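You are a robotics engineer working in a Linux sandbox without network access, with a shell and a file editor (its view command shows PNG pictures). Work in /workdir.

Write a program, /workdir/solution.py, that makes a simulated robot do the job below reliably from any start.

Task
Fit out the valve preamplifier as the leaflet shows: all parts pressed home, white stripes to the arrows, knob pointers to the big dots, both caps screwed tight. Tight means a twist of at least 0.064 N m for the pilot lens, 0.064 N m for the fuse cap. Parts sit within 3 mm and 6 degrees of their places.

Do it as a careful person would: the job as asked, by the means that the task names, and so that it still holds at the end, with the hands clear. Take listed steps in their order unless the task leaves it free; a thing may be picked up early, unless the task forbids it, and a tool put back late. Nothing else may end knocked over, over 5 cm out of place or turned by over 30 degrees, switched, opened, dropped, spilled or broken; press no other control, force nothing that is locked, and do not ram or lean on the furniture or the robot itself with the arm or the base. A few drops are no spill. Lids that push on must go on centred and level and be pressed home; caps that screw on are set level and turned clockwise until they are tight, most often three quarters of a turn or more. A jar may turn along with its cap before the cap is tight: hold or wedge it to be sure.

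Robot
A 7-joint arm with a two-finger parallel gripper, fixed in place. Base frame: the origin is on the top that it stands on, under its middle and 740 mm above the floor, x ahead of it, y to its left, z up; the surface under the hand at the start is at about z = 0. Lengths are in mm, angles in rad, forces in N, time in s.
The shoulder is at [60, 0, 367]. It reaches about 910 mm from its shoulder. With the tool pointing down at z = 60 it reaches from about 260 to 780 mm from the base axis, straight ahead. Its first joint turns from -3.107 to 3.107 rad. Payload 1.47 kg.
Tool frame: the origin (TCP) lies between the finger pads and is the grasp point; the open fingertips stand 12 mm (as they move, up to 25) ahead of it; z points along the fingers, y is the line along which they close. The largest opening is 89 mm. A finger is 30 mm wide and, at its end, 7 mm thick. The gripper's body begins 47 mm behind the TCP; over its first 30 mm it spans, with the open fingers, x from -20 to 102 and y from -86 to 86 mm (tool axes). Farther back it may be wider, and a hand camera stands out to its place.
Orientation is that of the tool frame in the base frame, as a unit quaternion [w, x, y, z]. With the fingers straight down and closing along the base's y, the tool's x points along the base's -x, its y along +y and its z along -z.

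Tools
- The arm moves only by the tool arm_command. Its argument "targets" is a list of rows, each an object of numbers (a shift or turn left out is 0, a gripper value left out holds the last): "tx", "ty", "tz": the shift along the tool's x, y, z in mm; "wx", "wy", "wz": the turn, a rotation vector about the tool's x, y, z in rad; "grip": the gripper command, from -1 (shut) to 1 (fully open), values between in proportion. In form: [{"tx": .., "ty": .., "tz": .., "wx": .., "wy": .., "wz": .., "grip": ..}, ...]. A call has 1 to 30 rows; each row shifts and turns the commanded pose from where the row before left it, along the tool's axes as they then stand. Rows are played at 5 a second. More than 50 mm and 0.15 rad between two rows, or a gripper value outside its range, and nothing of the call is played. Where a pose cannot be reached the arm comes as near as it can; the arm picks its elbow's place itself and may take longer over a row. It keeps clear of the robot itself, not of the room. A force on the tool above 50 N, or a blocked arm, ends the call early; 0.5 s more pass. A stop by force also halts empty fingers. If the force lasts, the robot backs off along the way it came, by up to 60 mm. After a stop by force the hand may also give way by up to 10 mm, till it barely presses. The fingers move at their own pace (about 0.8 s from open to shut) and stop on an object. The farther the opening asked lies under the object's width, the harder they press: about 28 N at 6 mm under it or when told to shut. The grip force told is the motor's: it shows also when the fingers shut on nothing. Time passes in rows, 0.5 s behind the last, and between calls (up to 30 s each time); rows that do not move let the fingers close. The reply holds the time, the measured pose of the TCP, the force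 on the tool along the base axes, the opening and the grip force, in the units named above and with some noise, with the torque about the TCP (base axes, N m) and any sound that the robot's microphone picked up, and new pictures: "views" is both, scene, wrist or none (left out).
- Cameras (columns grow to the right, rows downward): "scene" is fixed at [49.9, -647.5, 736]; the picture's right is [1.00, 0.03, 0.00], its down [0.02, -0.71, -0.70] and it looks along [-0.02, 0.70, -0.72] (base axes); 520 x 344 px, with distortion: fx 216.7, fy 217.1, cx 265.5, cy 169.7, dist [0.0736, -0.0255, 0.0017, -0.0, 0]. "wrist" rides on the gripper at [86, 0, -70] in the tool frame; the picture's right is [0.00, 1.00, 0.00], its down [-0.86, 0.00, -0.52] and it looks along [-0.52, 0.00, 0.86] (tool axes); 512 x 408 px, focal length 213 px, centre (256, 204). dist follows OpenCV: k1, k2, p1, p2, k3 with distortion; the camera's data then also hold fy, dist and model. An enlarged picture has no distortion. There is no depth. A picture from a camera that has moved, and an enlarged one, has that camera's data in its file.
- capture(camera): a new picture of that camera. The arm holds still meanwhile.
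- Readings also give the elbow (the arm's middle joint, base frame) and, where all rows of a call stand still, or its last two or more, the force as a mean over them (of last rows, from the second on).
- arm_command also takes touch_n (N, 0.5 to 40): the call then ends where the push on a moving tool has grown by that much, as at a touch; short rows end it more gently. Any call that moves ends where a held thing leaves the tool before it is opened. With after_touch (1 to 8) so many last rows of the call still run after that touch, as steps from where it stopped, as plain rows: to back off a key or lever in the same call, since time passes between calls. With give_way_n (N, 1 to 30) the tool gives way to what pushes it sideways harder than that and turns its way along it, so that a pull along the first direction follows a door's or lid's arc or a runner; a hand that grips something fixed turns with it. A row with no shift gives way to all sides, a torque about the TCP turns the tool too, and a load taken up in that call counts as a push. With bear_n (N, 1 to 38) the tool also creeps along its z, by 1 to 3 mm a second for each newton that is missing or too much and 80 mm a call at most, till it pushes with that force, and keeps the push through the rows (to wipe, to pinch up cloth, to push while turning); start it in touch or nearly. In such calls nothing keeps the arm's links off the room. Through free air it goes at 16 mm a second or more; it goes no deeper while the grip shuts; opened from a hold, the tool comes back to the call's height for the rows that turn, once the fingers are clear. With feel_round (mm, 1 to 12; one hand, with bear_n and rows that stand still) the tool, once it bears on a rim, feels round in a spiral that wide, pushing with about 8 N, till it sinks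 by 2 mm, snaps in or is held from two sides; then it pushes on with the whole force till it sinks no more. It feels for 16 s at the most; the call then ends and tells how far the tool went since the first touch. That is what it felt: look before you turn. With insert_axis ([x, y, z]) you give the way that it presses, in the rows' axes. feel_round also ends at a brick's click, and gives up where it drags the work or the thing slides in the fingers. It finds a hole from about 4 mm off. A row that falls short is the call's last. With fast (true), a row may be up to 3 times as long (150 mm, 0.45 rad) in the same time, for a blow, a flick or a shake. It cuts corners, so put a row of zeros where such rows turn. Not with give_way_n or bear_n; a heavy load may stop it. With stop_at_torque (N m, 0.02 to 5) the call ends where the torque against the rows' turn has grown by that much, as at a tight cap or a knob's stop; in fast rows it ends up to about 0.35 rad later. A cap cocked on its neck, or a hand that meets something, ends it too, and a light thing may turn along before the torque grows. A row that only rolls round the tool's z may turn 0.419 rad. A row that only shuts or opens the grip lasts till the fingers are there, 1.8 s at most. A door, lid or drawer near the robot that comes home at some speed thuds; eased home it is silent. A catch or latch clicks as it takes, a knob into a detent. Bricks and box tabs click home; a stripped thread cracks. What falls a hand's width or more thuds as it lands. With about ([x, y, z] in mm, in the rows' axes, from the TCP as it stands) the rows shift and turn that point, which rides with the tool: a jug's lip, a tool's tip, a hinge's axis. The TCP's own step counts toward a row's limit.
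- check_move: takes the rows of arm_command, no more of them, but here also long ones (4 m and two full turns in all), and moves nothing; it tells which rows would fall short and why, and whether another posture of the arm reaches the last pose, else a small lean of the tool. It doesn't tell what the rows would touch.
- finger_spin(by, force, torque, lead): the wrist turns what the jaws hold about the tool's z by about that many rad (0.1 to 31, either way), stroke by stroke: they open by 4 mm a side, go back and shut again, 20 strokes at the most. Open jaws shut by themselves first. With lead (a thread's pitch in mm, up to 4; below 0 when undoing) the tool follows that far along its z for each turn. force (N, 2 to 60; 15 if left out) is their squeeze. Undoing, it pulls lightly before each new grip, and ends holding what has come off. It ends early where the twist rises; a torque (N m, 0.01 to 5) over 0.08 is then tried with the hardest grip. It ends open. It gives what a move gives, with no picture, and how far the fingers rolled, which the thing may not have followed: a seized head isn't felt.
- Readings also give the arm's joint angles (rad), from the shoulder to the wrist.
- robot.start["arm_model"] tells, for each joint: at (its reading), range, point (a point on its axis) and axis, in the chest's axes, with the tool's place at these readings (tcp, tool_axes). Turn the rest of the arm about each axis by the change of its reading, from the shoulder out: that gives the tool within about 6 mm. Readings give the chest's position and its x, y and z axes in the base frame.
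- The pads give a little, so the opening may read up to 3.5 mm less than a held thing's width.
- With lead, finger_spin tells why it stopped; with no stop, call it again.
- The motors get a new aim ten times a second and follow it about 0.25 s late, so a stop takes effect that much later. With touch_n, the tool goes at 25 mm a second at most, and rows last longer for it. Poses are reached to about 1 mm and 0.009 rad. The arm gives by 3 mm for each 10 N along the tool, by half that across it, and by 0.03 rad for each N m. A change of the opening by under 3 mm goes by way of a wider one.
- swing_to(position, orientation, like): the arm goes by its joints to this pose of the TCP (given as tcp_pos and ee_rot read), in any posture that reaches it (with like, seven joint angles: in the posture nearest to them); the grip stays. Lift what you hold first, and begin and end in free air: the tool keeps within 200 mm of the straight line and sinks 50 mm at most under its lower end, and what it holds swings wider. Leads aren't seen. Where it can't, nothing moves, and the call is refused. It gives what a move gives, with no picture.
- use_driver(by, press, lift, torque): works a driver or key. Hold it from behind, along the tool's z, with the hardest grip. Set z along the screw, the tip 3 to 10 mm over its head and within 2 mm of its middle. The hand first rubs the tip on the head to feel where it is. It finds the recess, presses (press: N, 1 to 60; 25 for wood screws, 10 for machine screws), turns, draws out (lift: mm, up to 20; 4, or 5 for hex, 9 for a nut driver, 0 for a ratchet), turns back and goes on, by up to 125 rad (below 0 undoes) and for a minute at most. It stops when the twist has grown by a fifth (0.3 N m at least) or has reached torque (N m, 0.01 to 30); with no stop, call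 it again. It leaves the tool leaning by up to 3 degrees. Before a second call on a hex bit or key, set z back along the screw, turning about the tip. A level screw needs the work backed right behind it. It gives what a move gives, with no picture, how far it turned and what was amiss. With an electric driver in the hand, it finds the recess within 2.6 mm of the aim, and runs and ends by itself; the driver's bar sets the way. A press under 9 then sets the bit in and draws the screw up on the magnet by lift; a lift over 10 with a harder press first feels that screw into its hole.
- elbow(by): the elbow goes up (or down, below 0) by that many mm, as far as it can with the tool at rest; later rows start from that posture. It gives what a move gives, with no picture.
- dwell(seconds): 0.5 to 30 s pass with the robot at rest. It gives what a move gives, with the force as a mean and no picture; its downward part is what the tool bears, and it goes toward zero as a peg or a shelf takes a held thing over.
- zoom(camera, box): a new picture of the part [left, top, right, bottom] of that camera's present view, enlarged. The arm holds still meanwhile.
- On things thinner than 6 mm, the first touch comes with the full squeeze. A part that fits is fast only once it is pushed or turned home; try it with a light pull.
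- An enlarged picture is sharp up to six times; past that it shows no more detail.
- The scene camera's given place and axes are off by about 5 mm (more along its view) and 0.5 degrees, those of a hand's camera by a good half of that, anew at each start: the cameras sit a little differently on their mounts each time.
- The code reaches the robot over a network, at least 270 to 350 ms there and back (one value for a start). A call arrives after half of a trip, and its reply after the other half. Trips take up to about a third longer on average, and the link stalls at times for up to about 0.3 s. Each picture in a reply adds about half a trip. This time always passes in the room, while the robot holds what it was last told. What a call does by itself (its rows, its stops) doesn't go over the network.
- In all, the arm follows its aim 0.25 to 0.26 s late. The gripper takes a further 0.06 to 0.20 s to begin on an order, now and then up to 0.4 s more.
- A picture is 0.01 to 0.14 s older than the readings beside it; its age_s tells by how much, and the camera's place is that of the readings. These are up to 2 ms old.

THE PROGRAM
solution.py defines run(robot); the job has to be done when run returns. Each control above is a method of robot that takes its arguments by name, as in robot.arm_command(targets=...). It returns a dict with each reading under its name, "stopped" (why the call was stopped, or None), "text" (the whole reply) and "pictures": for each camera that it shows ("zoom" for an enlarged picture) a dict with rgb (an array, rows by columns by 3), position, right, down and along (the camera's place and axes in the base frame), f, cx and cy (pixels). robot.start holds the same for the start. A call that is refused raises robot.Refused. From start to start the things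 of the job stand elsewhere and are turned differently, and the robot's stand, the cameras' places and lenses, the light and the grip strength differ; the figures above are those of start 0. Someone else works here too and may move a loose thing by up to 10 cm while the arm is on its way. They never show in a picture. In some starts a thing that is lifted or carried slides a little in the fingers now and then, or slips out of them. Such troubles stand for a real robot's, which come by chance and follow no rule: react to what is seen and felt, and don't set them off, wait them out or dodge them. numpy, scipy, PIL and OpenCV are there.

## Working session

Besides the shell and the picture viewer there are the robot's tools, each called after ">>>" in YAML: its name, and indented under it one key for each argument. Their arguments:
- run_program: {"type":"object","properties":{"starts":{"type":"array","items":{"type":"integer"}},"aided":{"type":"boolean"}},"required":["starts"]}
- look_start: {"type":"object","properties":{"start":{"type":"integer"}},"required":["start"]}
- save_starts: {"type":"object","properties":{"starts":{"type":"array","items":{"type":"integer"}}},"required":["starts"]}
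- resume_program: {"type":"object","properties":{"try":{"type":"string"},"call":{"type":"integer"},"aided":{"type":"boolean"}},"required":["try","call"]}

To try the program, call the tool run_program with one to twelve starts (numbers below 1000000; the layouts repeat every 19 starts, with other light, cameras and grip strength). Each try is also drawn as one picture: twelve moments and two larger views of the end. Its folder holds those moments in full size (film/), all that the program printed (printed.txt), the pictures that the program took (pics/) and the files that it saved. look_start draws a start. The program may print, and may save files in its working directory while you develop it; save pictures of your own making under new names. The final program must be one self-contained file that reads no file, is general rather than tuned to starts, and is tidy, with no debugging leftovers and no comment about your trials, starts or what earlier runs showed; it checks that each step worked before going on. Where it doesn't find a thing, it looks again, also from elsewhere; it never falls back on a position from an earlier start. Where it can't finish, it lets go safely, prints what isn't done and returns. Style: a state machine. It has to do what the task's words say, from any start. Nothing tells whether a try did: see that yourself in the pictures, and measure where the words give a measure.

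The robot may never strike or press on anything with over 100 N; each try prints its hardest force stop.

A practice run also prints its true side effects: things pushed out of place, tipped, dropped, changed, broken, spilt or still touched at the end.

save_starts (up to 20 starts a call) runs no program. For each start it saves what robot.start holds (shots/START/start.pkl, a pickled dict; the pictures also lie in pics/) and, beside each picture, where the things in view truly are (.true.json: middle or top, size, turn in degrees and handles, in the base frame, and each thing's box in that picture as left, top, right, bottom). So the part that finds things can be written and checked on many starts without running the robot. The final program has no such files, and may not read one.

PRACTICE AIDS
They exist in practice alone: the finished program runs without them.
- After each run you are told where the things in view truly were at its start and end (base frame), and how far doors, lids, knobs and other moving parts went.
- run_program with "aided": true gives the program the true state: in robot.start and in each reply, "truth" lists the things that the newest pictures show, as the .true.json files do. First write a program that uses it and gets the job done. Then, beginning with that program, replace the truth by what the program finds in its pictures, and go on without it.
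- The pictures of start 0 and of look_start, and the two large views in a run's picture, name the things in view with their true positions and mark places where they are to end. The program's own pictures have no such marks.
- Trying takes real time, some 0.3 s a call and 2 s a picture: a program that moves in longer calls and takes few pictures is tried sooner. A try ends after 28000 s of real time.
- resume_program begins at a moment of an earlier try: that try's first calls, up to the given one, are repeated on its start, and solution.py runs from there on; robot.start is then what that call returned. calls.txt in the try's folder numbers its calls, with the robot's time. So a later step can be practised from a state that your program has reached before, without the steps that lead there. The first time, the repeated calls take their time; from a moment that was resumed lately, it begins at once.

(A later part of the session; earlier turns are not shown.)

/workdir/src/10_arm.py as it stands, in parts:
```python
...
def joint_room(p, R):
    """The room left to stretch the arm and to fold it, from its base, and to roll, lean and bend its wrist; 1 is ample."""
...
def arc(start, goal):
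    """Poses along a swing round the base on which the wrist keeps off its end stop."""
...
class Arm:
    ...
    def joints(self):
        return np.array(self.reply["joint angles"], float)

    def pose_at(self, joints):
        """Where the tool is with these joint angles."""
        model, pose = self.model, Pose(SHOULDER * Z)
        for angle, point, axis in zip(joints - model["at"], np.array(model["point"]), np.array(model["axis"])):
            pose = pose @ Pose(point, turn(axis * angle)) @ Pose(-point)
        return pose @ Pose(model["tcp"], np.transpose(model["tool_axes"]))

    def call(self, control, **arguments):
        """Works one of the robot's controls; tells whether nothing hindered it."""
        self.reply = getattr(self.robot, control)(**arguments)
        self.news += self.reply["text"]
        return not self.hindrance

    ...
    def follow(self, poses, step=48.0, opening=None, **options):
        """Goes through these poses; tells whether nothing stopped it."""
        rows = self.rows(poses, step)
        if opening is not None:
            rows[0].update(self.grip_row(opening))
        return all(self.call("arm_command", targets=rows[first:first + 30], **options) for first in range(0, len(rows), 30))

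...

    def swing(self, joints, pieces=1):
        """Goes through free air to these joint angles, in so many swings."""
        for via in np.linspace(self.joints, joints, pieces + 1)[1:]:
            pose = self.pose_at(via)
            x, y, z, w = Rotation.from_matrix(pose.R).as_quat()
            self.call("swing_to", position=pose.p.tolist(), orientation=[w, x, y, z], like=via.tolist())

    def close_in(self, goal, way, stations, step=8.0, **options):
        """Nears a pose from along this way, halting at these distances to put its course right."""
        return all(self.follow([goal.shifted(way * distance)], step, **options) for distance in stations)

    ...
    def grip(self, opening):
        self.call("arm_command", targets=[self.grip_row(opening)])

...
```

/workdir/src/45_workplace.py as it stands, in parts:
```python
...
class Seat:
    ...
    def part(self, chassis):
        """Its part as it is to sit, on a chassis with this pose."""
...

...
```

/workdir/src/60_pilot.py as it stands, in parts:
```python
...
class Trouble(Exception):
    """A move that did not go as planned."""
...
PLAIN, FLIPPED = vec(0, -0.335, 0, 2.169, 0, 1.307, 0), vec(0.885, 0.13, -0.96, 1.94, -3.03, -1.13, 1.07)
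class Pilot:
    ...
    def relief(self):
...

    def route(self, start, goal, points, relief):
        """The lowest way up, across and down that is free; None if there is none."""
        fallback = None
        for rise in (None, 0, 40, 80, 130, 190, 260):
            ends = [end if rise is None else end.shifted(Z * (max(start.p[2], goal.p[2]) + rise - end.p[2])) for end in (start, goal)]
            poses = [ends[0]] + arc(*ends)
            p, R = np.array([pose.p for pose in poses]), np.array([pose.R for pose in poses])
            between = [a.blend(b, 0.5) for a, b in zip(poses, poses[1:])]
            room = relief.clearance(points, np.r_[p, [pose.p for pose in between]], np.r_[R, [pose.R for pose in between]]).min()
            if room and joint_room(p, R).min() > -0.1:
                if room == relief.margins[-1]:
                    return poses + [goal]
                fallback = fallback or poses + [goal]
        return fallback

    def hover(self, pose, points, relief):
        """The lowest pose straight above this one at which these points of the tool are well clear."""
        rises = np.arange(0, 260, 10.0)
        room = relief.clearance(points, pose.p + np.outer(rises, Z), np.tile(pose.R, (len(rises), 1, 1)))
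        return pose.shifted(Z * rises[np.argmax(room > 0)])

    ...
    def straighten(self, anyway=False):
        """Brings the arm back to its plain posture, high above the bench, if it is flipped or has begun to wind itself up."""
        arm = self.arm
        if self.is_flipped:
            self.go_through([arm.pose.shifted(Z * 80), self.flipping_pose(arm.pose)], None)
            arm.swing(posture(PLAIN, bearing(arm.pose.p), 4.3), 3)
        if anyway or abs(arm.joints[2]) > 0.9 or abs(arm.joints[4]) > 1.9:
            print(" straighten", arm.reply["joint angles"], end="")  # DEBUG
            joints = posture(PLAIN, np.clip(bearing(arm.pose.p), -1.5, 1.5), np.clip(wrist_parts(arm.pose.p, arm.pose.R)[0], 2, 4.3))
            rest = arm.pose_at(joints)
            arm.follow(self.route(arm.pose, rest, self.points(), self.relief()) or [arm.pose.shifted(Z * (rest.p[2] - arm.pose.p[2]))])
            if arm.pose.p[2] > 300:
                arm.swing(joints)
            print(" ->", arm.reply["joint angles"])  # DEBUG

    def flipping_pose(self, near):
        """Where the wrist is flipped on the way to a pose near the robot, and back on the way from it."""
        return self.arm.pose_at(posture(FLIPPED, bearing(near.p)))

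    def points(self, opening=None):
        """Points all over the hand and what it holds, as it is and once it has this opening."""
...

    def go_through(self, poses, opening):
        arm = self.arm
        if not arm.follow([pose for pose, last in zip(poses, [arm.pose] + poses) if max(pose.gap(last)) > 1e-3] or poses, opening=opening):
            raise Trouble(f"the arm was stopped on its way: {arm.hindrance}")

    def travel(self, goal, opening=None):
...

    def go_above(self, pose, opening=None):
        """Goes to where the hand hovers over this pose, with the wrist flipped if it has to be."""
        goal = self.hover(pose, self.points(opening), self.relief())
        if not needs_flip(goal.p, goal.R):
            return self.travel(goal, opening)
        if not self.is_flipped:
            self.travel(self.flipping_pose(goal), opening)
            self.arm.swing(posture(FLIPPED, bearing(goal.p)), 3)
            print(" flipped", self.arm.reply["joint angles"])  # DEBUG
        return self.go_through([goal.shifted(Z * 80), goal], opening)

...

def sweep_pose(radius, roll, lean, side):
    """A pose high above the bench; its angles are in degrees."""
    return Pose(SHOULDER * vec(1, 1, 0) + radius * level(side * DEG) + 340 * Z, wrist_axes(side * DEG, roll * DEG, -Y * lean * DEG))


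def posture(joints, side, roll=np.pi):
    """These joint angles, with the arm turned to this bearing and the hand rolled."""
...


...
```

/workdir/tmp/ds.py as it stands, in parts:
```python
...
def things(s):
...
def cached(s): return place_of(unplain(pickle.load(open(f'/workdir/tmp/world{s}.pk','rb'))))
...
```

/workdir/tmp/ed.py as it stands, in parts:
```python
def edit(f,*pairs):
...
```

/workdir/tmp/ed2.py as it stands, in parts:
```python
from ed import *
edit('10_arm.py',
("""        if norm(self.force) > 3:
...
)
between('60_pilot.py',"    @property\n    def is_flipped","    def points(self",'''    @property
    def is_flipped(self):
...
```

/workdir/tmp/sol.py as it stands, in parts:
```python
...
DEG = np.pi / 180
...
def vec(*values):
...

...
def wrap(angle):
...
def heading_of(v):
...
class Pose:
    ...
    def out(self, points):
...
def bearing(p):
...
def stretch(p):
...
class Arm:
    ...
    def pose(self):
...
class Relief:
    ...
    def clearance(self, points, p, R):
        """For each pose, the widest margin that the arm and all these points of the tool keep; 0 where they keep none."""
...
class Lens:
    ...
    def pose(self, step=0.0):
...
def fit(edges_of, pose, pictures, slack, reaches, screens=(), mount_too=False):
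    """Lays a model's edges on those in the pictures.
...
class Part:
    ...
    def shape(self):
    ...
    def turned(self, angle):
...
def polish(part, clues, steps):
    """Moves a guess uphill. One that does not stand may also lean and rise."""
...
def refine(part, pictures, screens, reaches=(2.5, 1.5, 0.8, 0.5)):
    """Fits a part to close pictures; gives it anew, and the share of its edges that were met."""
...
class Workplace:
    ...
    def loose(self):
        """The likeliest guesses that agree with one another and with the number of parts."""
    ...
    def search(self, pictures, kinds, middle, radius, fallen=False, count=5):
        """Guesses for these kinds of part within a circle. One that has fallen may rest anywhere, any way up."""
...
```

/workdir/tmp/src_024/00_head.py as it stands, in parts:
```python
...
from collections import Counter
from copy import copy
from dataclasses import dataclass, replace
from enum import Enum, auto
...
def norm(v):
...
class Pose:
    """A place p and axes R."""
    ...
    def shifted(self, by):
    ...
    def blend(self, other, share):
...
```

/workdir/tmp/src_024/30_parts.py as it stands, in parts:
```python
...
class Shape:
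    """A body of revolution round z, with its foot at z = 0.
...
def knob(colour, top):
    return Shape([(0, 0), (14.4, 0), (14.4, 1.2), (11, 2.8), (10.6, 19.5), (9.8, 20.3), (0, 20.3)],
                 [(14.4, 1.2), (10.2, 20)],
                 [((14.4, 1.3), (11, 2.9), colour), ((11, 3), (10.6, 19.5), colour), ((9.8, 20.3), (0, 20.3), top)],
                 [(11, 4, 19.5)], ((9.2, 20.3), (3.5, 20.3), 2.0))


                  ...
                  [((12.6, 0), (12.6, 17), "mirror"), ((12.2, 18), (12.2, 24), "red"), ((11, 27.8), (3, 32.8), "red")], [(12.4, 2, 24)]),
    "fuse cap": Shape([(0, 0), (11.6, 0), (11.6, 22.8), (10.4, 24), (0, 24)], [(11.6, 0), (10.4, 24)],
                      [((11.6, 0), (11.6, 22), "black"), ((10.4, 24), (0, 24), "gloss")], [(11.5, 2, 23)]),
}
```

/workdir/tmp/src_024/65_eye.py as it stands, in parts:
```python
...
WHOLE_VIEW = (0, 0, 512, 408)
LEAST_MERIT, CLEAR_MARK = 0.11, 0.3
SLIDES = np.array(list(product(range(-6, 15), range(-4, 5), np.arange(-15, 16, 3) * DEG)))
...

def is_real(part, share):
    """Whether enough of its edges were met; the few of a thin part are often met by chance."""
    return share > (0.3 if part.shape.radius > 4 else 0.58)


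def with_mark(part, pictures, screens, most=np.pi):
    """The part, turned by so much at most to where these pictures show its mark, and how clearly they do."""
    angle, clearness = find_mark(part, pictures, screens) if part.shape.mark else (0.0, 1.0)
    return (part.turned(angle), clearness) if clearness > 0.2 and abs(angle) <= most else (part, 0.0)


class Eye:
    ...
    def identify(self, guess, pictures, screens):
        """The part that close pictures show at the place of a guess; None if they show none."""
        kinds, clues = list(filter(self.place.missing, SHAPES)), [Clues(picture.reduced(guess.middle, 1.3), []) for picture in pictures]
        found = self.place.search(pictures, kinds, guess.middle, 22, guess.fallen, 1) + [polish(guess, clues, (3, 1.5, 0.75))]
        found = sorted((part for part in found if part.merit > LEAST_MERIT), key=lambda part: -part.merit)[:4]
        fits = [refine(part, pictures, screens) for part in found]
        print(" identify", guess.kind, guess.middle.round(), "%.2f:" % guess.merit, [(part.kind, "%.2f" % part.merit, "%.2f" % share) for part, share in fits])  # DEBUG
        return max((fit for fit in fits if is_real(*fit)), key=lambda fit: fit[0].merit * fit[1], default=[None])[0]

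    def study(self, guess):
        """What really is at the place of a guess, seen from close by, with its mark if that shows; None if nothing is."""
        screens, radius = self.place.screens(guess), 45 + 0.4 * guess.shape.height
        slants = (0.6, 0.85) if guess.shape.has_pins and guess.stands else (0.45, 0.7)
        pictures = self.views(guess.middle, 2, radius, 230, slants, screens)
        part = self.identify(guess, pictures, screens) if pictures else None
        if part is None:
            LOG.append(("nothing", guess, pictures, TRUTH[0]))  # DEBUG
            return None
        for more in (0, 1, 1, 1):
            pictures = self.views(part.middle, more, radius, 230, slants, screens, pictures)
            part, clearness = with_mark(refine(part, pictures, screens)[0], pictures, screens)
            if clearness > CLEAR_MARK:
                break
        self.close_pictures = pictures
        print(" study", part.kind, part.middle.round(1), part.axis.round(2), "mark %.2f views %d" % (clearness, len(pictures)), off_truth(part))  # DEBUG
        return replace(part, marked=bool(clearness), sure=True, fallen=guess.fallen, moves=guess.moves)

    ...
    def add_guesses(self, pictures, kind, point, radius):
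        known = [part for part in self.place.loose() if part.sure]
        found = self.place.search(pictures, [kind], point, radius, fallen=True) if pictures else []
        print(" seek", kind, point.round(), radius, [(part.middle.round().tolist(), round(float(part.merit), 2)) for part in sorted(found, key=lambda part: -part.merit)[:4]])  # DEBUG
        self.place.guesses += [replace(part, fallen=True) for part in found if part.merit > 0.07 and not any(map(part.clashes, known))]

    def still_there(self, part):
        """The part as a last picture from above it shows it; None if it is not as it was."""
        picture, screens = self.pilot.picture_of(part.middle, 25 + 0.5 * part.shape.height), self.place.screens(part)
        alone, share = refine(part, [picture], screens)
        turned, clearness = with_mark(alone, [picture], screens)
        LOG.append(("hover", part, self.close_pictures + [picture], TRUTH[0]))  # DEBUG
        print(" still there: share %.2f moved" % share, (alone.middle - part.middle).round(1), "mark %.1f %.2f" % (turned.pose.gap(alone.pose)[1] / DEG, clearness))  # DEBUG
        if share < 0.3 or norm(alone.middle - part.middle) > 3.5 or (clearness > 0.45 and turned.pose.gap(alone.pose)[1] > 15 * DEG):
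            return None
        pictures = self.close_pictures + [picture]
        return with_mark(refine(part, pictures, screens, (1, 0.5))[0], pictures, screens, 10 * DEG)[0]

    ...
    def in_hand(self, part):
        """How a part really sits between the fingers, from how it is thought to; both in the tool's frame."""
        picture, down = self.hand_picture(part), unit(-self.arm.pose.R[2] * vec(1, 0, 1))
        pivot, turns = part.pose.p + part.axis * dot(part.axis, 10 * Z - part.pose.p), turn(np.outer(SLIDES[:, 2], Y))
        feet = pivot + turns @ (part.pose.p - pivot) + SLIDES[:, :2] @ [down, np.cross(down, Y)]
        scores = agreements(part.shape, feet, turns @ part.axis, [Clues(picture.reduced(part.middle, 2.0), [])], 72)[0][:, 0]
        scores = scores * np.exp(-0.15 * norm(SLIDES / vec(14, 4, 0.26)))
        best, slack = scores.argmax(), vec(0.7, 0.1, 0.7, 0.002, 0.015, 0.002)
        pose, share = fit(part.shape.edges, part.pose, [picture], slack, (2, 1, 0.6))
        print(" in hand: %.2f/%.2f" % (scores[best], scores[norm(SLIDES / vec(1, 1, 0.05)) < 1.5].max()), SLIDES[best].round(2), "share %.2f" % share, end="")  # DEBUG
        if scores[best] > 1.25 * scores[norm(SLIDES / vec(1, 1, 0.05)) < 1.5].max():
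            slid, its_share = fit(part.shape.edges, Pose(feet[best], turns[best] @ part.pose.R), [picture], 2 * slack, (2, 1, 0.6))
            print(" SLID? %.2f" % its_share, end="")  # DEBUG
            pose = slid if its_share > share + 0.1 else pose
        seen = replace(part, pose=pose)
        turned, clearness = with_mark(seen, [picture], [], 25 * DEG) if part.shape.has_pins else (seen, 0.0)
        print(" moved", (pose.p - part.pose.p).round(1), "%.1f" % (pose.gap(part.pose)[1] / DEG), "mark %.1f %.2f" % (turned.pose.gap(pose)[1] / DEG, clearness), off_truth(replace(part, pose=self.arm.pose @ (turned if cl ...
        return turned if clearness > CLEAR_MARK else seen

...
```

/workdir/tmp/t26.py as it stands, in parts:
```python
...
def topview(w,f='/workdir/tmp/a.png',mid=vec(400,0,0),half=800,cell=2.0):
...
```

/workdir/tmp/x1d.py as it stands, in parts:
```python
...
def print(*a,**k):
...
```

View /workdir/tmp/a.png

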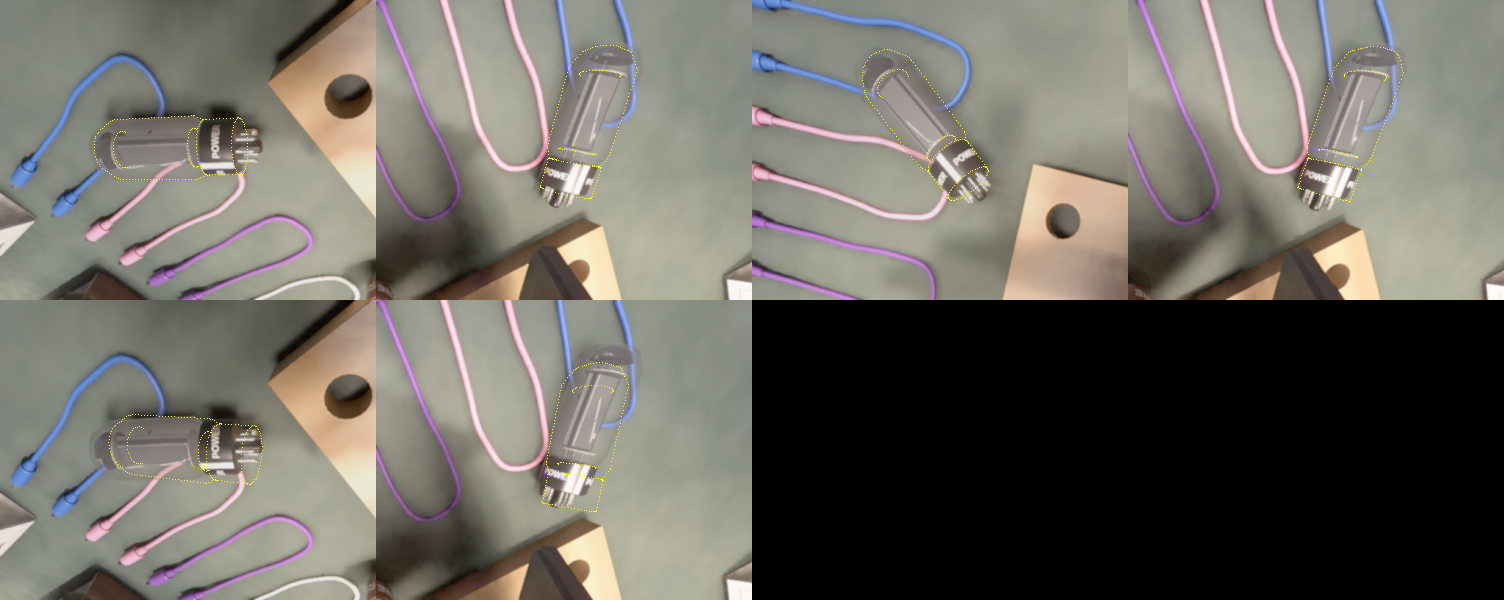

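```bash
cd /workdir; cat > tmp/t64.py <<'E'
import re,glob,ast,collections,numpy as np
real=collections.defaultdict(list); other=collections.defaultdict(list)
for f in sorted(glob.glob('runs/02[145]_start*/debug.txt')):
    L=open(f).read().split('\n')
    for i,l in enumerate(L):
        if l.startswith(' identify'):
            try: c=[(k,float(m),float(s)) for k,m,s in ast.literal_eval(l[l.index(': [')+2:])]
            except Exception as e: continue
            nxt=L[i+1:i+9]; end=next((j for j,x in enumerate(nxt) if x.startswith((' identify','=='))),9); nxt=nxt[:end]
            st=[x for x in nxt if x.startswith(' study')]
            ok=any('take miss' in x and float(re.search(r'width (\S+)',x)[1])>4 for x in nxt)
            if st and c:
                kind=re.match(r' study ([a-z ]+) \[',st[0])[1]; mine=max((x for x in c if x[0]==kind),key=lambda x:x[1]*x[2],default=None)
                lying=abs(float(re.findall(r'\[([^\]]*)\]',st[0])[1].split()[2]))<.9
                if mine: (real if ok else other)[kind+' lying'*lying].append((mine[1],mine[2],f[5:16]))
                if ok:
                    for x in c:
                        if x[0]!=kind: other['~'+x[0]].append((x[1],x[2],kind))
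for k,v in real.items():
    v.sort(); print(k,len(v),'low merit',[(a,b) for a,b,_ in v[:4]],'low share',sorted(b for a,b,_ in v)[:3],'median',np.median([a for a,b,_ in v]))
for k,v in sorted(other.items()):
    v.sort(key=lambda x:-x[0]*x[1]); print(k,len(v),v[:4] if k[0]=='~' else [x for x in v if x[0]*x[1]<.15][:8])
E
python3 tmp/t64.py; sed -n 135,146p src/35_finding.py
```

```text
power valve lying 26 low merit [(0.25, 0.49), (0.28, 0.74), (0.3, 0.61), (0.31, 0.7)] low share [0.49, 0.61, 0.61] median 0.355
rectifier 12 low merit [(0.4, 0.59), (0.4, 0.66), (0.41, 0.72), (0.42, 0.52)] low share [0.52, 0.55, 0.59] median 0.445
power valve 8 low merit [(0.33, 0.68), (0.33, 0.71), (0.33, 0.72), (0.34, 0.61)] low share [0.61, 0.66, 0.67] median 0.355
pre valve 35 low merit [(0.25, 0.79), (0.29, 0.75), (0.3, 0.7), (0.34, 0.69)] low share [0.62, 0.63, 0.64] median 0.43
shield 28 low merit [(0.45, 0.56), (0.46, 0.67), (0.46, 0.68), (0.48, 0.66)] low share [0.49, 0.5, 0.51] median 0.53
input transformer 12 low merit [(0.26, 0.58), (0.27, 0.6), (0.3, 0.5), (0.32, 0.57)] low share [0.48, 0.5, 0.56] median 0.5
input transformer lying 2 low merit [(0.36, 0.67), (0.49, 0.6)] low share [0.6, 0.67] median 0.425
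output transformer 16 low merit [(0.25, 0.74), (0.29, 0.66), (0.31, 0.6), (0.31, 0.65)] low share [0.44, 0.46, 0.48] median 0.375
black knob 20 low merit [(0.37, 0.59), (0.37, 0.6), (0.41, 0.58), (0.43, 0.6)] low share [0.56, 0.58, 0.58] median 0.535
red knob 16 low merit [(0.43, 0.6), (0.44, 0.56), (0.46, 0.69), (0.49, 0.57)] low share [0.53, 0.55, 0.56] median 0.535
bulb 6 low merit [(0.32, 0.44), (0.32, 0.59), (0.32, 0.64), (0.34, 0.56)] low share [0.44, 0.48, 0.53] median 0.33
fuse 6 low merit [(0.2, 0.88), (0.22, 0.83), (0.25, 0.81), (0.26, 0.79)] low share [0.73, 0.79, 0.81] median 0.255
lens 19 low merit [(0.41, 0.64), (0.42, 0.76), (0.43, 0.57), (0.43, 0.63)] low share [0.48, 0.5, 0.52] median 0.46
fuse cap 86 low merit [(0.39, 0.6), (0.41, 0.79), (0.42, 0.6), (0.42, 0.66)] low share [0.48, 0.49, 0.52] median 0.52
black knob lying 9 low merit [(0.44, 0.57), (0.46, 0.54), (0.46, 0.61), (0.47, 0.55)] low share [0.54, 0.55, 0.56] median 0.47
shield lying 1 low merit [(0.4, 0.65)] low share [0.65] median 0.4
output transformer lying 2 low merit [(0.33, 0.63), (0.47, 0.67)] low share [0.63, 0.67] median 0.4
pre valve lying 3 low merit [(0.22, 0.6), (0.26, 0.62), (0.29, 0.59)] low share [0.59, 0.6, 0.62] median 0.26
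black knob 2 [(0.18, 0.4, '024_start82'), (0.12, 0.35, '024_start82')]
black knob lying 2 [(0.14, 0.36, '024_start82')]
fuse cap 48 [(0.21, 0.39, '024_start78')]
fuse cap lying 2 [(0.14, 0.43, '024_start82'), (0.14, 0.34, '024_start68')]
lens 17 []
output transformer lying 1 []
power valve lying 15 [(0.22, 0.37, '024_start74')]
pre valve 1 []
shield 5 []
shield lying 3 [(0.2, 0.48, '024_start78'), (0.25, 0.35, '024_start82'), (0.24, 0.36, '024_start82')]
~black knob 102 [(0.45, 0.35, 'fuse cap'), (0.39, 0.38, 'fuse cap'), (0.39, 0.38, 'fuse cap'), (0.2, 0.71, 'red knob')]
~fuse 16 [(0.2, 0.6, 'power valve'), (0.26, 0.46, 'input transformer'), (0.18, 0.57, 'pre valve'), (0.2, 0.51, 'power valve')]
~fuse cap 70 [(0.33, 0.55, 'lens'), (0.36, 0.38, 'black knob'), (0.44, 0.3, 'black knob'), (0.35, 0.37, 'black knob')]
~lens 113 [(0.26, 0.35, 'red knob'), (0.25, 0.36, 'red knob'), (0.28, 0.32, 'red knob'), (0.28, 0.32, 'red knob')]
~output transformer 12 [(0.23, 0.67, 'input transformer'), (0.21, 0.68, 'input transformer'), (0.19, 0.63, 'input transformer'), (0.19, 0.6, 'input transformer')]
~power valve 5 [(0.19, 0.45, 'rectifier'), (0.2, 0.4, 'rectifier'), (0.2, 0.36, 'rectifier'), (0.2, 0.36, 'rectifier')]
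~pre valve 34 [(0.3, 0.59, 'power valve'), (0.3, 0.55, 'rectifier'), (0.28, 0.5, 'rectifier'), (0.24, 0.58, 'rectifier')]
~rectifier 21 [(0.21, 0.46, 'power valve'), (0.21, 0.42, 'power valve'), (0.22, 0.4, 'power valve'), (0.21, 0.4, 'power valve')]
~red knob 15 [(0.27, 0.72, 'black knob'), (0.26, 0.69, 'black knob'), (0.26, 0.68, 'black knob'), (0.27, 0.65, 'black knob')]
~shield 15 [(0.22, 0.33, 'power valve'), (0.24, 0.3, 'power valve'), (0.23, 0.3, 'power valve'), (0.18, 0.38, 'power valve')]
    for feet, axes in lots:
        scores = merits(shape, feet, axes, clues)
        hopeful.append([column[scores > 0.03] for column in (feet, axes, scores)])
    feet, axes, scores = map(np.concatenate, zip(*hopeful))
    middles, found = feet + axes * shape.height / 2, []
    while len(found) < count and scores.any():
        best = scores.argmax()
        found.append(polish(Part(kind, Pose(feet[best], axes_from(axes[best], X))), clues, (1.5, 1.5, 0.75)))
        scores[(norm(middles - middles[best]) < 0.8 * shape.radius + 6) & (axes @ axes[best] > 0.5)] = 0
    return found
```

```bash
cd /workdir; for d in runs/02[145]_start*; do n=$(grep -c "left the tool" $d/debug.txt); m=$(grep -c -E "shifted in the fingers|SLID" $d/debug.txt); t=$(grep -c "take miss" $d/debug.txt); [ "$n$m" != "00" ] && echo $d left $n slid $m takes $t; done; for s in 69 72 74; do echo; grep -n -B3 -A2 "left the tool" runs/024_start$s/debug.txt | grep -E "plan|left the|seek|take miss" | cut -c1-250; grep -E "SLID|shifted" runs/024_start$s/debug.txt | cut -c1-200; done; grep -h "side eff" runs/024_*/printed.txt | head
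```

```text
runs/021_start59 left 0 slid 1 takes 32
runs/021_start60 left 0 slid 1 takes 20
runs/021_start65 left 0 slid 8 takes 23
runs/024_start66 left 2 slid 1 takes 31
runs/024_start69 left 2 slid 0 takes 31
runs/024_start72 left 4 slid 2 takes 22
runs/024_start73 left 0 slid 1 takes 27
runs/024_start74 left 0 slid 4 takes 30
runs/024_start78 left 2 slid 0 takes 25
runs/025_start66 left 0 slid 1 takes 17

176- plan 0.3 seat slant 0 gap 7.0 w 22
178- take miss [-0.3 -0.5  0.8] width 22.0 force [-0.9 -0.3  0.1] 27.7
179:carry: the arm was stopped on its way: stopped in row 12: the held thing left the tool; the commanded pose is now the measured one
180: recover [ 91. 464. 202.] [ 1.2  0.1 -0.2] 0.1 stopped in row 12: the held thing left the tool; the commanded pose is now the measured one [1.518, 0.161, -0.012, 2.238, -0.005, 0.738, -1.199] TRUE[ -50.5   40.3 -171.9] tilt 98/0 yaw 134.0
182- seek black knob [ 91. 464.  20.] 200 [([40.0, 504.0, 12.0], 0.4), ([41.0, 506.0, 10.0], 0.26), ([42.0, 503.0, 10.0], 0.25), ([40.0, 504.0, 12.0], 0.25)]
    return all(self.follow([goal.shifted(way * distance)], step, **options) for distance in stations)
    return all(self.follow([goal.shifted(way * distance)], step, **options) for distance in stations)

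130- plan 2.4 seat slant 60 gap 7.0 w 36.8
132- take miss [-0.1  0.   0.4] width 36.4 force [ 0.6  0.1 -0.4] 26.3
133:carry: the arm was stopped on its way: stopped in row 9: the held thing left the tool; the commanded pose is now the measured one
134: recover [457. -88. 285.] [-1.1 -0.1 -0.6] 0.0 stopped in row 9: the held thing left the tool; the commanded pose is now the measured one [-0.298, -0.316, -0.035, 2.581, 0.504, 0.672, 1.754] TRUE[ -20.3  122.  -246.5] tilt 90/83
136- seek power valve [457. -88.  20.] 200 [([440.0, 37.0, 17.0], 0.38), ([600.0, -122.0, 53.0], 0.29), ([601.0, -119.0, 53.0], 0.19), ([428.0, 48.0, 16.0], 0.18)]
209- plan 0.7 seat slant 0 gap 7.0 w 39.4
211- take miss [ 0.1  0.5 -0.5] width 39.3 force [ 0.8  0.2 -0.3] 26.3
212:carry: the arm was stopped on its way: stopped in row 12: the held thing left the tool; the commanded pose is now the measured one
213: recover [ 199. -411.  274.] [ 1.6  0.1 -0.1] 0.1 stopped in row 12: the held thing left the tool; the commanded pose is now the measured one [-1.408, -0.054, 0.162, 2.26, 0.005, 0.937, 1.784] TRUE[-139.7  -50.2 -197.9] tilt 0/0
215- seek shield [ 199. -411.   20.] 200 [([58.0, -462.0, 43.0], 0.59), ([58.0, -462.0, 43.0], 0.55), ([84.0, -253.0, 43.0], 0.45), ([82.0, -249.0, 43.0], 0.34)]
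 fixture 0.94 [-0.1  0.2  0. ] in hand: 0.71/0.29 [10. -1.  0.] share 0.31 SLID? 0.54 moved [4.1 0.  9.3] 1.0 mark 0.0 0.00 TRUE[ 0.6  0.1 -1.2] tilt 1/1
carry: the shield has shifted in the fingers

 fixture 0.92 [ 1.   0.1 -0. ] in hand: 0.49/0.34 [ 3.   1.  -0.1] share 0.20 SLID? 0.64 moved [-2.1  0.   9.5] 6.8 mark 0.0 0.76 TRUE[ 1.2  0.2 -0.7] tilt 7/7 yaw 0.2
 in hand: 0.61/0.46 [3.   0.   0.05] share 0.15 SLID? 0.39 moved [-0.1 -0.   6. ] 3.2 mark 0.0 0.00 TRUE[1.9 2.  0.7] tilt 86/87
 fixture 0.95 [ 0.  -0.1  0. ] in hand: 0.52/0.15 [ 6.  -1.  -0.1] share 0.22 SLID? 0.59 moved [-0.7 -0.   6.2] 6.0 mark 0.0 0.00 TRUE[ 0.5 -0.6 -1.3] tilt 1/6 yaw -2.9
carry: the black knob has shifted in the fingers
```

```bash
cd /workdir; grep -h -B2 -A1 "left the tool" runs/024_start66/debug.txt runs/024_start78/debug.txt | cut -c1-230; cat tmp/t25.py tmp/t26.py | head -90
```

```text
 still there: share 0.66 moved [ 0.2 -0.5 -0. ] mark 0.0 0.00
 take miss [ 0.5 -0.6 -0.3] width 35.0 force [1.1 0.  0.3] 27.9
carry: the arm was stopped on its way: stopped in row 16: the held thing left the tool; the commanded pose is now the measured one
 recover [ 530. -136.  293.] [ 0.2 -1.1  0.2] 0.0 stopped in row 16: the held thing left the tool; the commanded pose is now the measured one [0.082, 0.103, -0.377, 2.028, 0.049, 1.014, 1.025] TRUE[   3.7   34.2 -244.6] tilt 90/0 
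 straighten [0.086, 0.063, -0.374, 1.955, 0.031, 1.122, 1.038] -> [-0.337, -0.333, 0.051, 2.166, 0.019, 1.311, 1.045]
--
 still there: share 0.82 moved [-0.1 -0.4  0. ] mark 0.2 0.58
 take miss [ 0.4 -0.2 -0.3] width 21.8 force [ 0.2 -0.4  0.3] 28.0
carry: the arm was stopped on its way: stopped in row 1: the held thing left the tool; the commanded pose is now the measured one
 recover [399. 279.  61.] [0.5 0.2 0.8] 0.1 stopped in row 1: the held thing left the tool; the commanded pose is now the measured one [0.527, 0.571, 0.162, 2.093, -0.136, 0.747, 0.065] TRUE[ -49.6 -128.1  -31.4] tilt 0/0 yaw -35.
 straighten [0.513, 0.473, 0.18, 2.107, -0.113, 0.833, 0.049] -> [0.709, -0.337, -0.014, 2.171, -0.007, 1.306, -0.026]
from ds import *
def desc(pl,part):
    if pl is None: return '-'
    g=part.pose.inverse()@pl.take; r,l=wrist_parts(pl.take.p,pl.take.R); r2,l2=wrist_parts(pl.put.p,pl.put.R)
    return '%.1f(sl%.0f c%.0f)'%(pl.cost,angle_between(g.R[:,2],-Z)/DEG*np.sign(g.R[2,0]),contact_length([x for x in part.shape.waists if 2*x[0]==pl.width][0],g))
def layout(s,verbose=True):
    w=cached(s); out=[]
    for seat in SEATS:
        t0=time.time(); res=[]
        for part in [p for p in w.loose() if p.kind==seat.kind]:
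            if not part.stands and part.axis[2]<.9: part.pose=Pose(part.pose.p,axes_from(part.axis,Z))
            P=Planner(w,part); f=lambda T:(P.plans(T)+[None])[0]
            d=f([seat_target(w,seat)]); st=ly=None
            if d is None or d.cost>1.5: st=f(P.standing_targets())
            if d is None and st is None: ly=f(P.lying_targets())
            res.append((min([x.cost for x in (d,st,ly) if x]+[99]),part,d,st,ly))
            if res[-1][0]<1.5: break
        if not res: print(s,seat.name,'NO PART'); w.fitted.append(seat); continue
        c,part,d,st,ly=min(res,key=lambda r:r[0])
        if verbose or c>2: print(s,seat.name,part.middle.round(),'r%.0f'%stretch(part.middle),'up' if part.stands else 'ly%.0f'%(wrap(heading_of(-part.axis)-bearing(part.middle))/DEG),desc(d,part),desc(st,part),desc(ly,part),'%.1fs'%(time.time()-t0))
        w.forget(part); w.fitted.append(seat)
if __name__=='__main__':
    for s in sys.argv[2:]: layout(int(s),sys.argv[1]=='v')
from ds import *
def why(w,part,target=None,P=None):
    P=P or Planner(w,part)
    for waist in part.shape.waists:
        g=grips_of(part.shape,waist); sl=np.round(angle_between(g.R[:,:,2],-Z)/DEG*np.sign(g.R[:,2,0]))
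        pose=target.pose if target else part.pose
        p,R=g.around(pose,sides_of(pose)); st=strain(p,R); c=P.put_costs(g,target,sides_of(pose)) if target else P.costs(g,pose,sides_of(pose),3.5)
        print(part.kind,waist,part.middle.round(),part.axis,' '.join('%d:%d/%d'%(s,np.isfinite(c[sl==s]).sum(),np.isfinite(st[sl==s]).sum()) for s in np.unique(sl)))
def topview(w,f='/workdir/tmp/a.png',mid=vec(400,0,0),half=800,cell=2.0):
    r=Relief(w.solids(),mid,half,cell,(0,)); h=r.layers[0].reshape(r.count,-1); im=cv2.applyColorMap(np.clip(h*1.6,0,255).astype(np.uint8),cv2.COLORMAP_JET)
    im[(w.chart.at(w.bench,np.stack(np.meshgrid(*(r.corner[k]+cell*np.arange(r.count) for k in (0,1)),[0]),-1)[:,:,0])<.5)&(h==0)]=0
    for q in w.loose():
        u=((q.pose.p[:2]-r.corner)/cell).astype(int); cv2.circle(im,tuple(map(int,u)),3,(255,255,255),-1)
    cv2.circle(im,tuple(map(int,(SHOULDER[:2]-r.corner)/cell)),int(717/cell),(255,255,255),1)
    im=np.ascontiguousarray(im[::-1]); cv2.imwrite(f,im); return im
def near(w,xy): return min(w.loose(),key=lambda p:norm(p.middle[:2]-xy))
```

```bash
cd /workdir; export OMP_NUM_THREADS=1 OPENBLAS_NUM_THREADS=1; cat > tmp/t65.py <<'E'
from t26 import *
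w=cached(19); im=topview(w,mid=vec(600,150,0),half=400,cell=1.0)
for p in w.loose():
    if stretch(p.middle)>700: print(p.kind,p.middle,p.axis,stretch(p.middle),stretch(p.pose.p),stretch(p.pose.out(Z*p.shape.height)))
for s in range(19,38):
    w=cached(s); print(s-19,[(p.kind,int(stretch(p.middle)),'up' if p.stands else int(wrap(heading_of(-p.axis)-bearing(p.middle))/DEG)) for p in w.loose() if stretch(p.middle)>730])
E
python3 tmp/t65.py; time python3 tmp/t25.py q 19 20 27 37
```

```text
pre valve [800.25 370.75  14.3 ] [ 0.69  0.73 -0.06] 827.9043573988483 791.908314233871 864.1104559291796
power valve [855.   274.75  17.65] [-0.07 -1.    0.04] 841.1376596610094 863.3039551695326 821.7903041060694
power valve [796.5 200.5  16.9] [ 0.04  1.   -0.03] 763.3036748241161 748.9340305379233 781.0098117176004
input transformer [738.75 424.75  18.15] [0.79 0.61 0.02] 800.6960253429512 765.872965202424 835.5332027274318
0 [('pre valve', 827, -159), ('power valve', 841, 66), ('power valve', 763, -107), ('input transformer', 800, -174)]
1 [('pre valve', 801, 'up'), ('pre valve', 772, 'up')]
2 [('input transformer', 780, 'up'), ('output transformer', 829, 'up')]
3 [('pre valve', 741, 'up'), ('pre valve', 807, 'up'), ('power valve', 819, 32), ('rectifier', 816, 'up')]
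4 [('input transformer', 775, 'up'), ('power valve', 806, -110), ('pre valve', 781, 'up')]
5 [('power valve', 750, 164), ('rectifier', 825, -163), ('pre valve', 817, 'up')]
6 [('power valve', 745, 36), ('power valve', 785, 171)]
7 [('input transformer', 826, 'up'), ('power valve', 758, 155), ('power valve', 785, -80)]
8 [('fuse cap', 785, 'up'), ('lens', 823, 'up'), ('shield', 772, 'up'), ('shield', 761, 'up')]
9 [('pre valve', 747, 'up'), ('power valve', 738, -77)]
10 [('power valve', 734, 10)]
11 [('pre valve', 761, 'up')]
12 []
13 [('rectifier', 741, 'up'), ('input transformer', 751, 'up'), ('pre valve', 786, 'up'), ('output transformer', 748, 'up')]
14 [('pre valve', 746, 'up'), ('power valve', 734, -1)]
15 [('rectifier', 809, 'up'), ('power valve', 749, -137)]
16 [('input transformer', 826, 'up'), ('pre valve', 760, 'up'), ('output transformer', 764, 'up')]
17 [('pre valve', 783, 'up'), ('rectifier', 802, 'up')]
18 [('rectifier', 769, 123), ('pre valve', 804, -152)]
19 left power valve [796. 200.  17.] r763 ly-108 - - 3.6(sl-90 c17) 5.5s
19 right power valve [855. 275.  18.] r841 ly67 - - 6.3(sl75 c6) 1.4s
19 middle pre valve [800. 371.  14.] r828 ly-160 - - 4.7(sl135 c18) 4.3s
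19 right pre valve [490. 318.  14.] r534 ly-59 - 5.1(sl60 c8) - 1.7s
19 input transformer [739. 425.  18.] r801 ly-174 - - 4.0(sl120 c21) 2.6s
20 left power valve [ 90. 556.  18.] r557 ly171 2.5(sl60 c15) 3.8(sl60 c22) - 3.5s
20 fuse [152. 128.  16.] r158 up 3.7(sl-30 c4) 4.9(sl-30 c4) - 0.6s
27 right power valve [353.   4.  18.] r293 ly11 - - 3.3(sl90 c27) 2.1s
27 right pre valve [167. 209.  18.] r235 ly-102 - - 3.7(sl105 c18) 2.1s
27 pilot lens [ 805. -351.   16.] r824 up - 2.7(sl45 c18) - 0.9s
27 fuse cap [ 839. -105.   12.] r786 up - 4.8(sl-30 c8) - 0.8s
37 right power valve [724. 140.  20.] r678 ly-164 - - 3.4(sl105 c26) 3.9s
37 rectifier [804. 196.  16.] r770 ly123 - - 3.6(sl105 c9) 3.6s
37 right pre valve [803. 308.  16.] r804 ly-153 - - 4.2(sl120 c14) 2.9s
real	2m26.579s
user	2m19.561s
sys	0m6.735s
```

View /workdir/tmp/a.png

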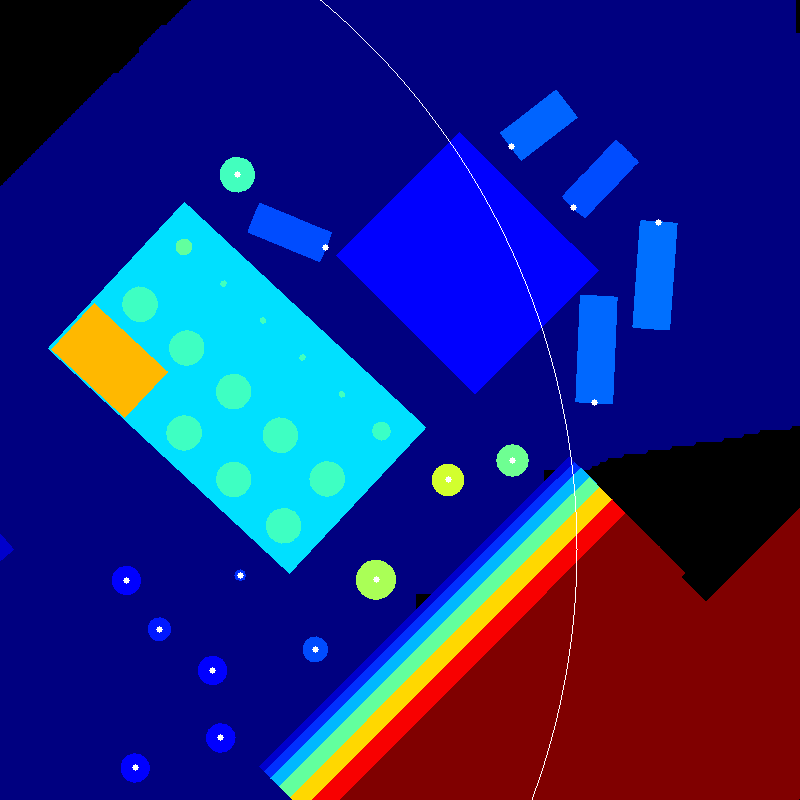

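```bash
cd /workdir; cp -r src tmp/src_025; cd tmp; python3 - <<'E'
from ed import *
between('10_arm.py','    def swing(self','    def close_in','''    def swing(self, joints):
        """Goes through free air to these joint angles, if the robot finds a way."""
        pose = self.pose_at(joints)
        x, y, z, w = Rotation.from_matrix(pose.R).as_quat()
        with suppress(self.robot.Refused):
            self.call("swing_to", position=pose.p.tolist(), orientation=[w, x, y, z], like=joints.tolist())

    def course_to(self, joints):
        """The poses of the tool on the joints' direct way to these angles."""
        return [self.pose_at(via) for via in np.linspace(self.joints, joints, 25)[1:]]

''')
edit('00_head.py',('from copy import copy\n','from contextlib import suppress\nfrom copy import copy\n'))
between('60_pilot.py','    def route(self','    def hover','''    def route(self, start, goal, points, relief):
        """The lowest way up, across and down that is free; None if there is none."""
        fallback, least = None, min(joint_room(start.p, start.R).min() - 0.05, -0.1)
        for height in min(start.p[2], goal.p[2]) + vec(0, 40, 80, 130, 190, 260, 340):
            ends = [raised(end, height) for end in (start, goal)]
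            poses = [ends[0]] + arc(*ends)
            p, R = np.array([pose.p for pose in poses]), np.array([pose.R for pose in poses])
            between = [a.blend(b, 0.5) for a, b in zip(poses, poses[1:])]
            room = relief.clearance(points, np.r_[p, [pose.p for pose in between]], np.r_[R, [pose.R for pose in between]]).min()
            if room and joint_room(p, R).min() > least:
                if room == relief.margins[-1]:
                    return poses + [goal]
                fallback = fallback or poses + [goal]
        return fallback

''')
edit('60_pilot.py',
('''            self.go_through([arm.pose.shifted(Z * 80), self.flipping_pose(arm.pose)], None)
            arm.swing(posture(PLAIN, bearing(arm.pose.p), 4.3), 3)
''','''            self.go_through([arm.pose.shifted(Z * 80), self.flipping_pose(arm.pose)])
            self.go_through(arm.course_to(posture(PLAIN, bearing(arm.pose.p), 4.9)))
'''),
('''    def go_through(self, poses, opening):''','''    def go_through(self, poses, opening=None):'''),
('''        if self.is_flipped:
            self.straighten()
        poses = self.route(self.arm.pose, goal, self.points(opening), self.relief())
        if poses is None:
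            raise Trouble("there is no free way for the hand")
        self.go_through(poses, opening)
''','''        for anyway in (False, True):
            if anyway or self.is_flipped:
                self.straighten(anyway)
            if anyway and opening:
                self.arm.grip(opening)
            poses = self.route(self.arm.pose, goal, self.points(opening), self.relief())
            if poses:
                return self.go_through(poses, opening)
        raise Trouble("there is no free way for the hand")
'''),
('''            self.travel(self.flipping_pose(goal), opening)
            self.arm.swing(posture(FLIPPED, bearing(goal.p)), 3)
''','''            self.straighten(anyway=True)
            self.travel(self.flipping_pose(goal), opening)
            self.go_through(self.arm.course_to(posture(FLIPPED, bearing(goal.p))))
'''),
('''def sweep_pose(radius''','''def raised(pose, height):
    """The pose lifted towards this height, as far as the arm can follow."""
    p = pose.p + np.outer(np.linspace(0, max(height - pose.p[2], 0), 10), Z)
    room = joint_room(p, np.tile(pose.R, (len(p), 1, 1))).min(0)
    return Pose(p[np.cumprod(room > min(room[0], 0) - 0.04).sum() - 1], pose.R)


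def sweep_pose(radius'''))

# identification
edit('30_parts.py',
('''    "fuse cap": Shape([(0, 0), (11.6, 0), (11.6, 22.8), (10.4, 24), (0, 24)], [(11.6, 0), (10.4, 24)],
                      [((11.6, 0), (11.6, 22), "black"), ((10.4, 24), (0, 24), "gloss")], [(11.5, 2, 23)]),
}
''','''    "fuse cap": Shape([(0, 0), (11.6, 0), (11.6, 22.8), (10.4, 24), (0, 24)], [(11.6, 0), (10.4, 24)],
                      [((11.6, 0), (11.6, 22), "black"), ((10.4, 24), (0, 24), "gloss")], [(11.5, 2, 23)]),
}
'''),
('''                 [(11, 4, 19.5)], ((9.2''','''                 [(11, 4, 19.5), (14.4, -2, 4)], ((9.2'''))
between('65_eye.py','def is_real','def with_mark','''def credit(part):
    """A guess's merit against that which close pictures usually give such a part: little for glass, much for solid things."""
    return part.merit / {"power valve": 0.32, "rectifier": 0.4, "pre valve": 0.38, "fuse": 0.26, "bulb": 0.33}.get(part.kind, 0.48)


def is_real(part, share):
    """Whether enough of its edges were met; the few of a small part are often met by chance."""
    return share > (0.58 if part.shape.radius < 4 else 0.36) and credit(part) * share > (0.2 if part.shape.has_pins else 0.25)


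''')
edit('65_eye.py',
('LEAST_MERIT, CLEAR_MARK = 0.11, 0.3','LEAST_MERIT, CLEAR_MARK, CLEAR_MARK_LYING = 0.07, 0.3, 0.5'),
('''        found = self.place.search(pictures, kinds, guess.middle, 22, guess.fallen, 1) + [polish(guess, clues, (3, 1.5, 0.75))]
        found = sorted((part for part in found if part.merit > LEAST_MERIT), key=lambda part: -part.merit)[:4]
        fits = [refine(part, pictures, screens) for part in found]
''','''        starts = [replace(guess, pose=guess.pose.shifted(guess.axis * slide)) for slide in ([0] if guess.stands else [-10, 0, 10])]
        found = self.place.search(pictures, kinds, guess.middle, 22, guess.fallen, 1) + [polish(start, clues, (3, 3, 1.5, 0.75)) for start in starts]
        fits = [refine(part, pictures, screens) for part in sorted(found, key=credit)[:-6:-1] if credit(part) > 0.3]
'''),
('key=lambda fit: fit[0].merit * fit[1], default','key=lambda fit: credit(fit[0]) * fit[1], default'),
('''            if clearness > CLEAR_MARK:
                break
        self.close_pictures''','''            if clearness > (CLEAR_MARK if part.stands else CLEAR_MARK_LYING):
                break
        self.close_pictures'''),
('''        return replace(part, marked=bool(clearness), sure=True''','''        return replace(part, marked=clearness > (0 if part.stands else CLEAR_MARK_LYING), sure=True'''),
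('if part.merit > 0.07 and not','if part.merit > LEAST_MERIT and not'),
('''(clearness > 0.45 and turned.pose''','''(part.marked and clearness > 0.45 and turned.pose'''),
('norm(SLIDES / vec(14, 4, 0.26))','norm(SLIDES / vec(14, 4, 0.1))'),
)
E
cd ..; sh tmp/build.sh; grep -n "def resting" -A12 src/45_workplace.py | head -5
```

```text
156:def resting(shape, places, ways, ground, filled):
157-    """Feet and axes of a part that rests at these places, its axis these ways, where the pictures show something."""
158-    axes, middles = np.repeat(ways, len(places), 0), np.tile(places, (len(ways), 1))
159-    floors = np.max([ground.height(middles + end * shape.height * axes) for end in (-0.25, 0, 0.25)], 0)
160-    rise = shape.radius if abs(ways[0, 2]) < 0.5 else shape.height / 2
```

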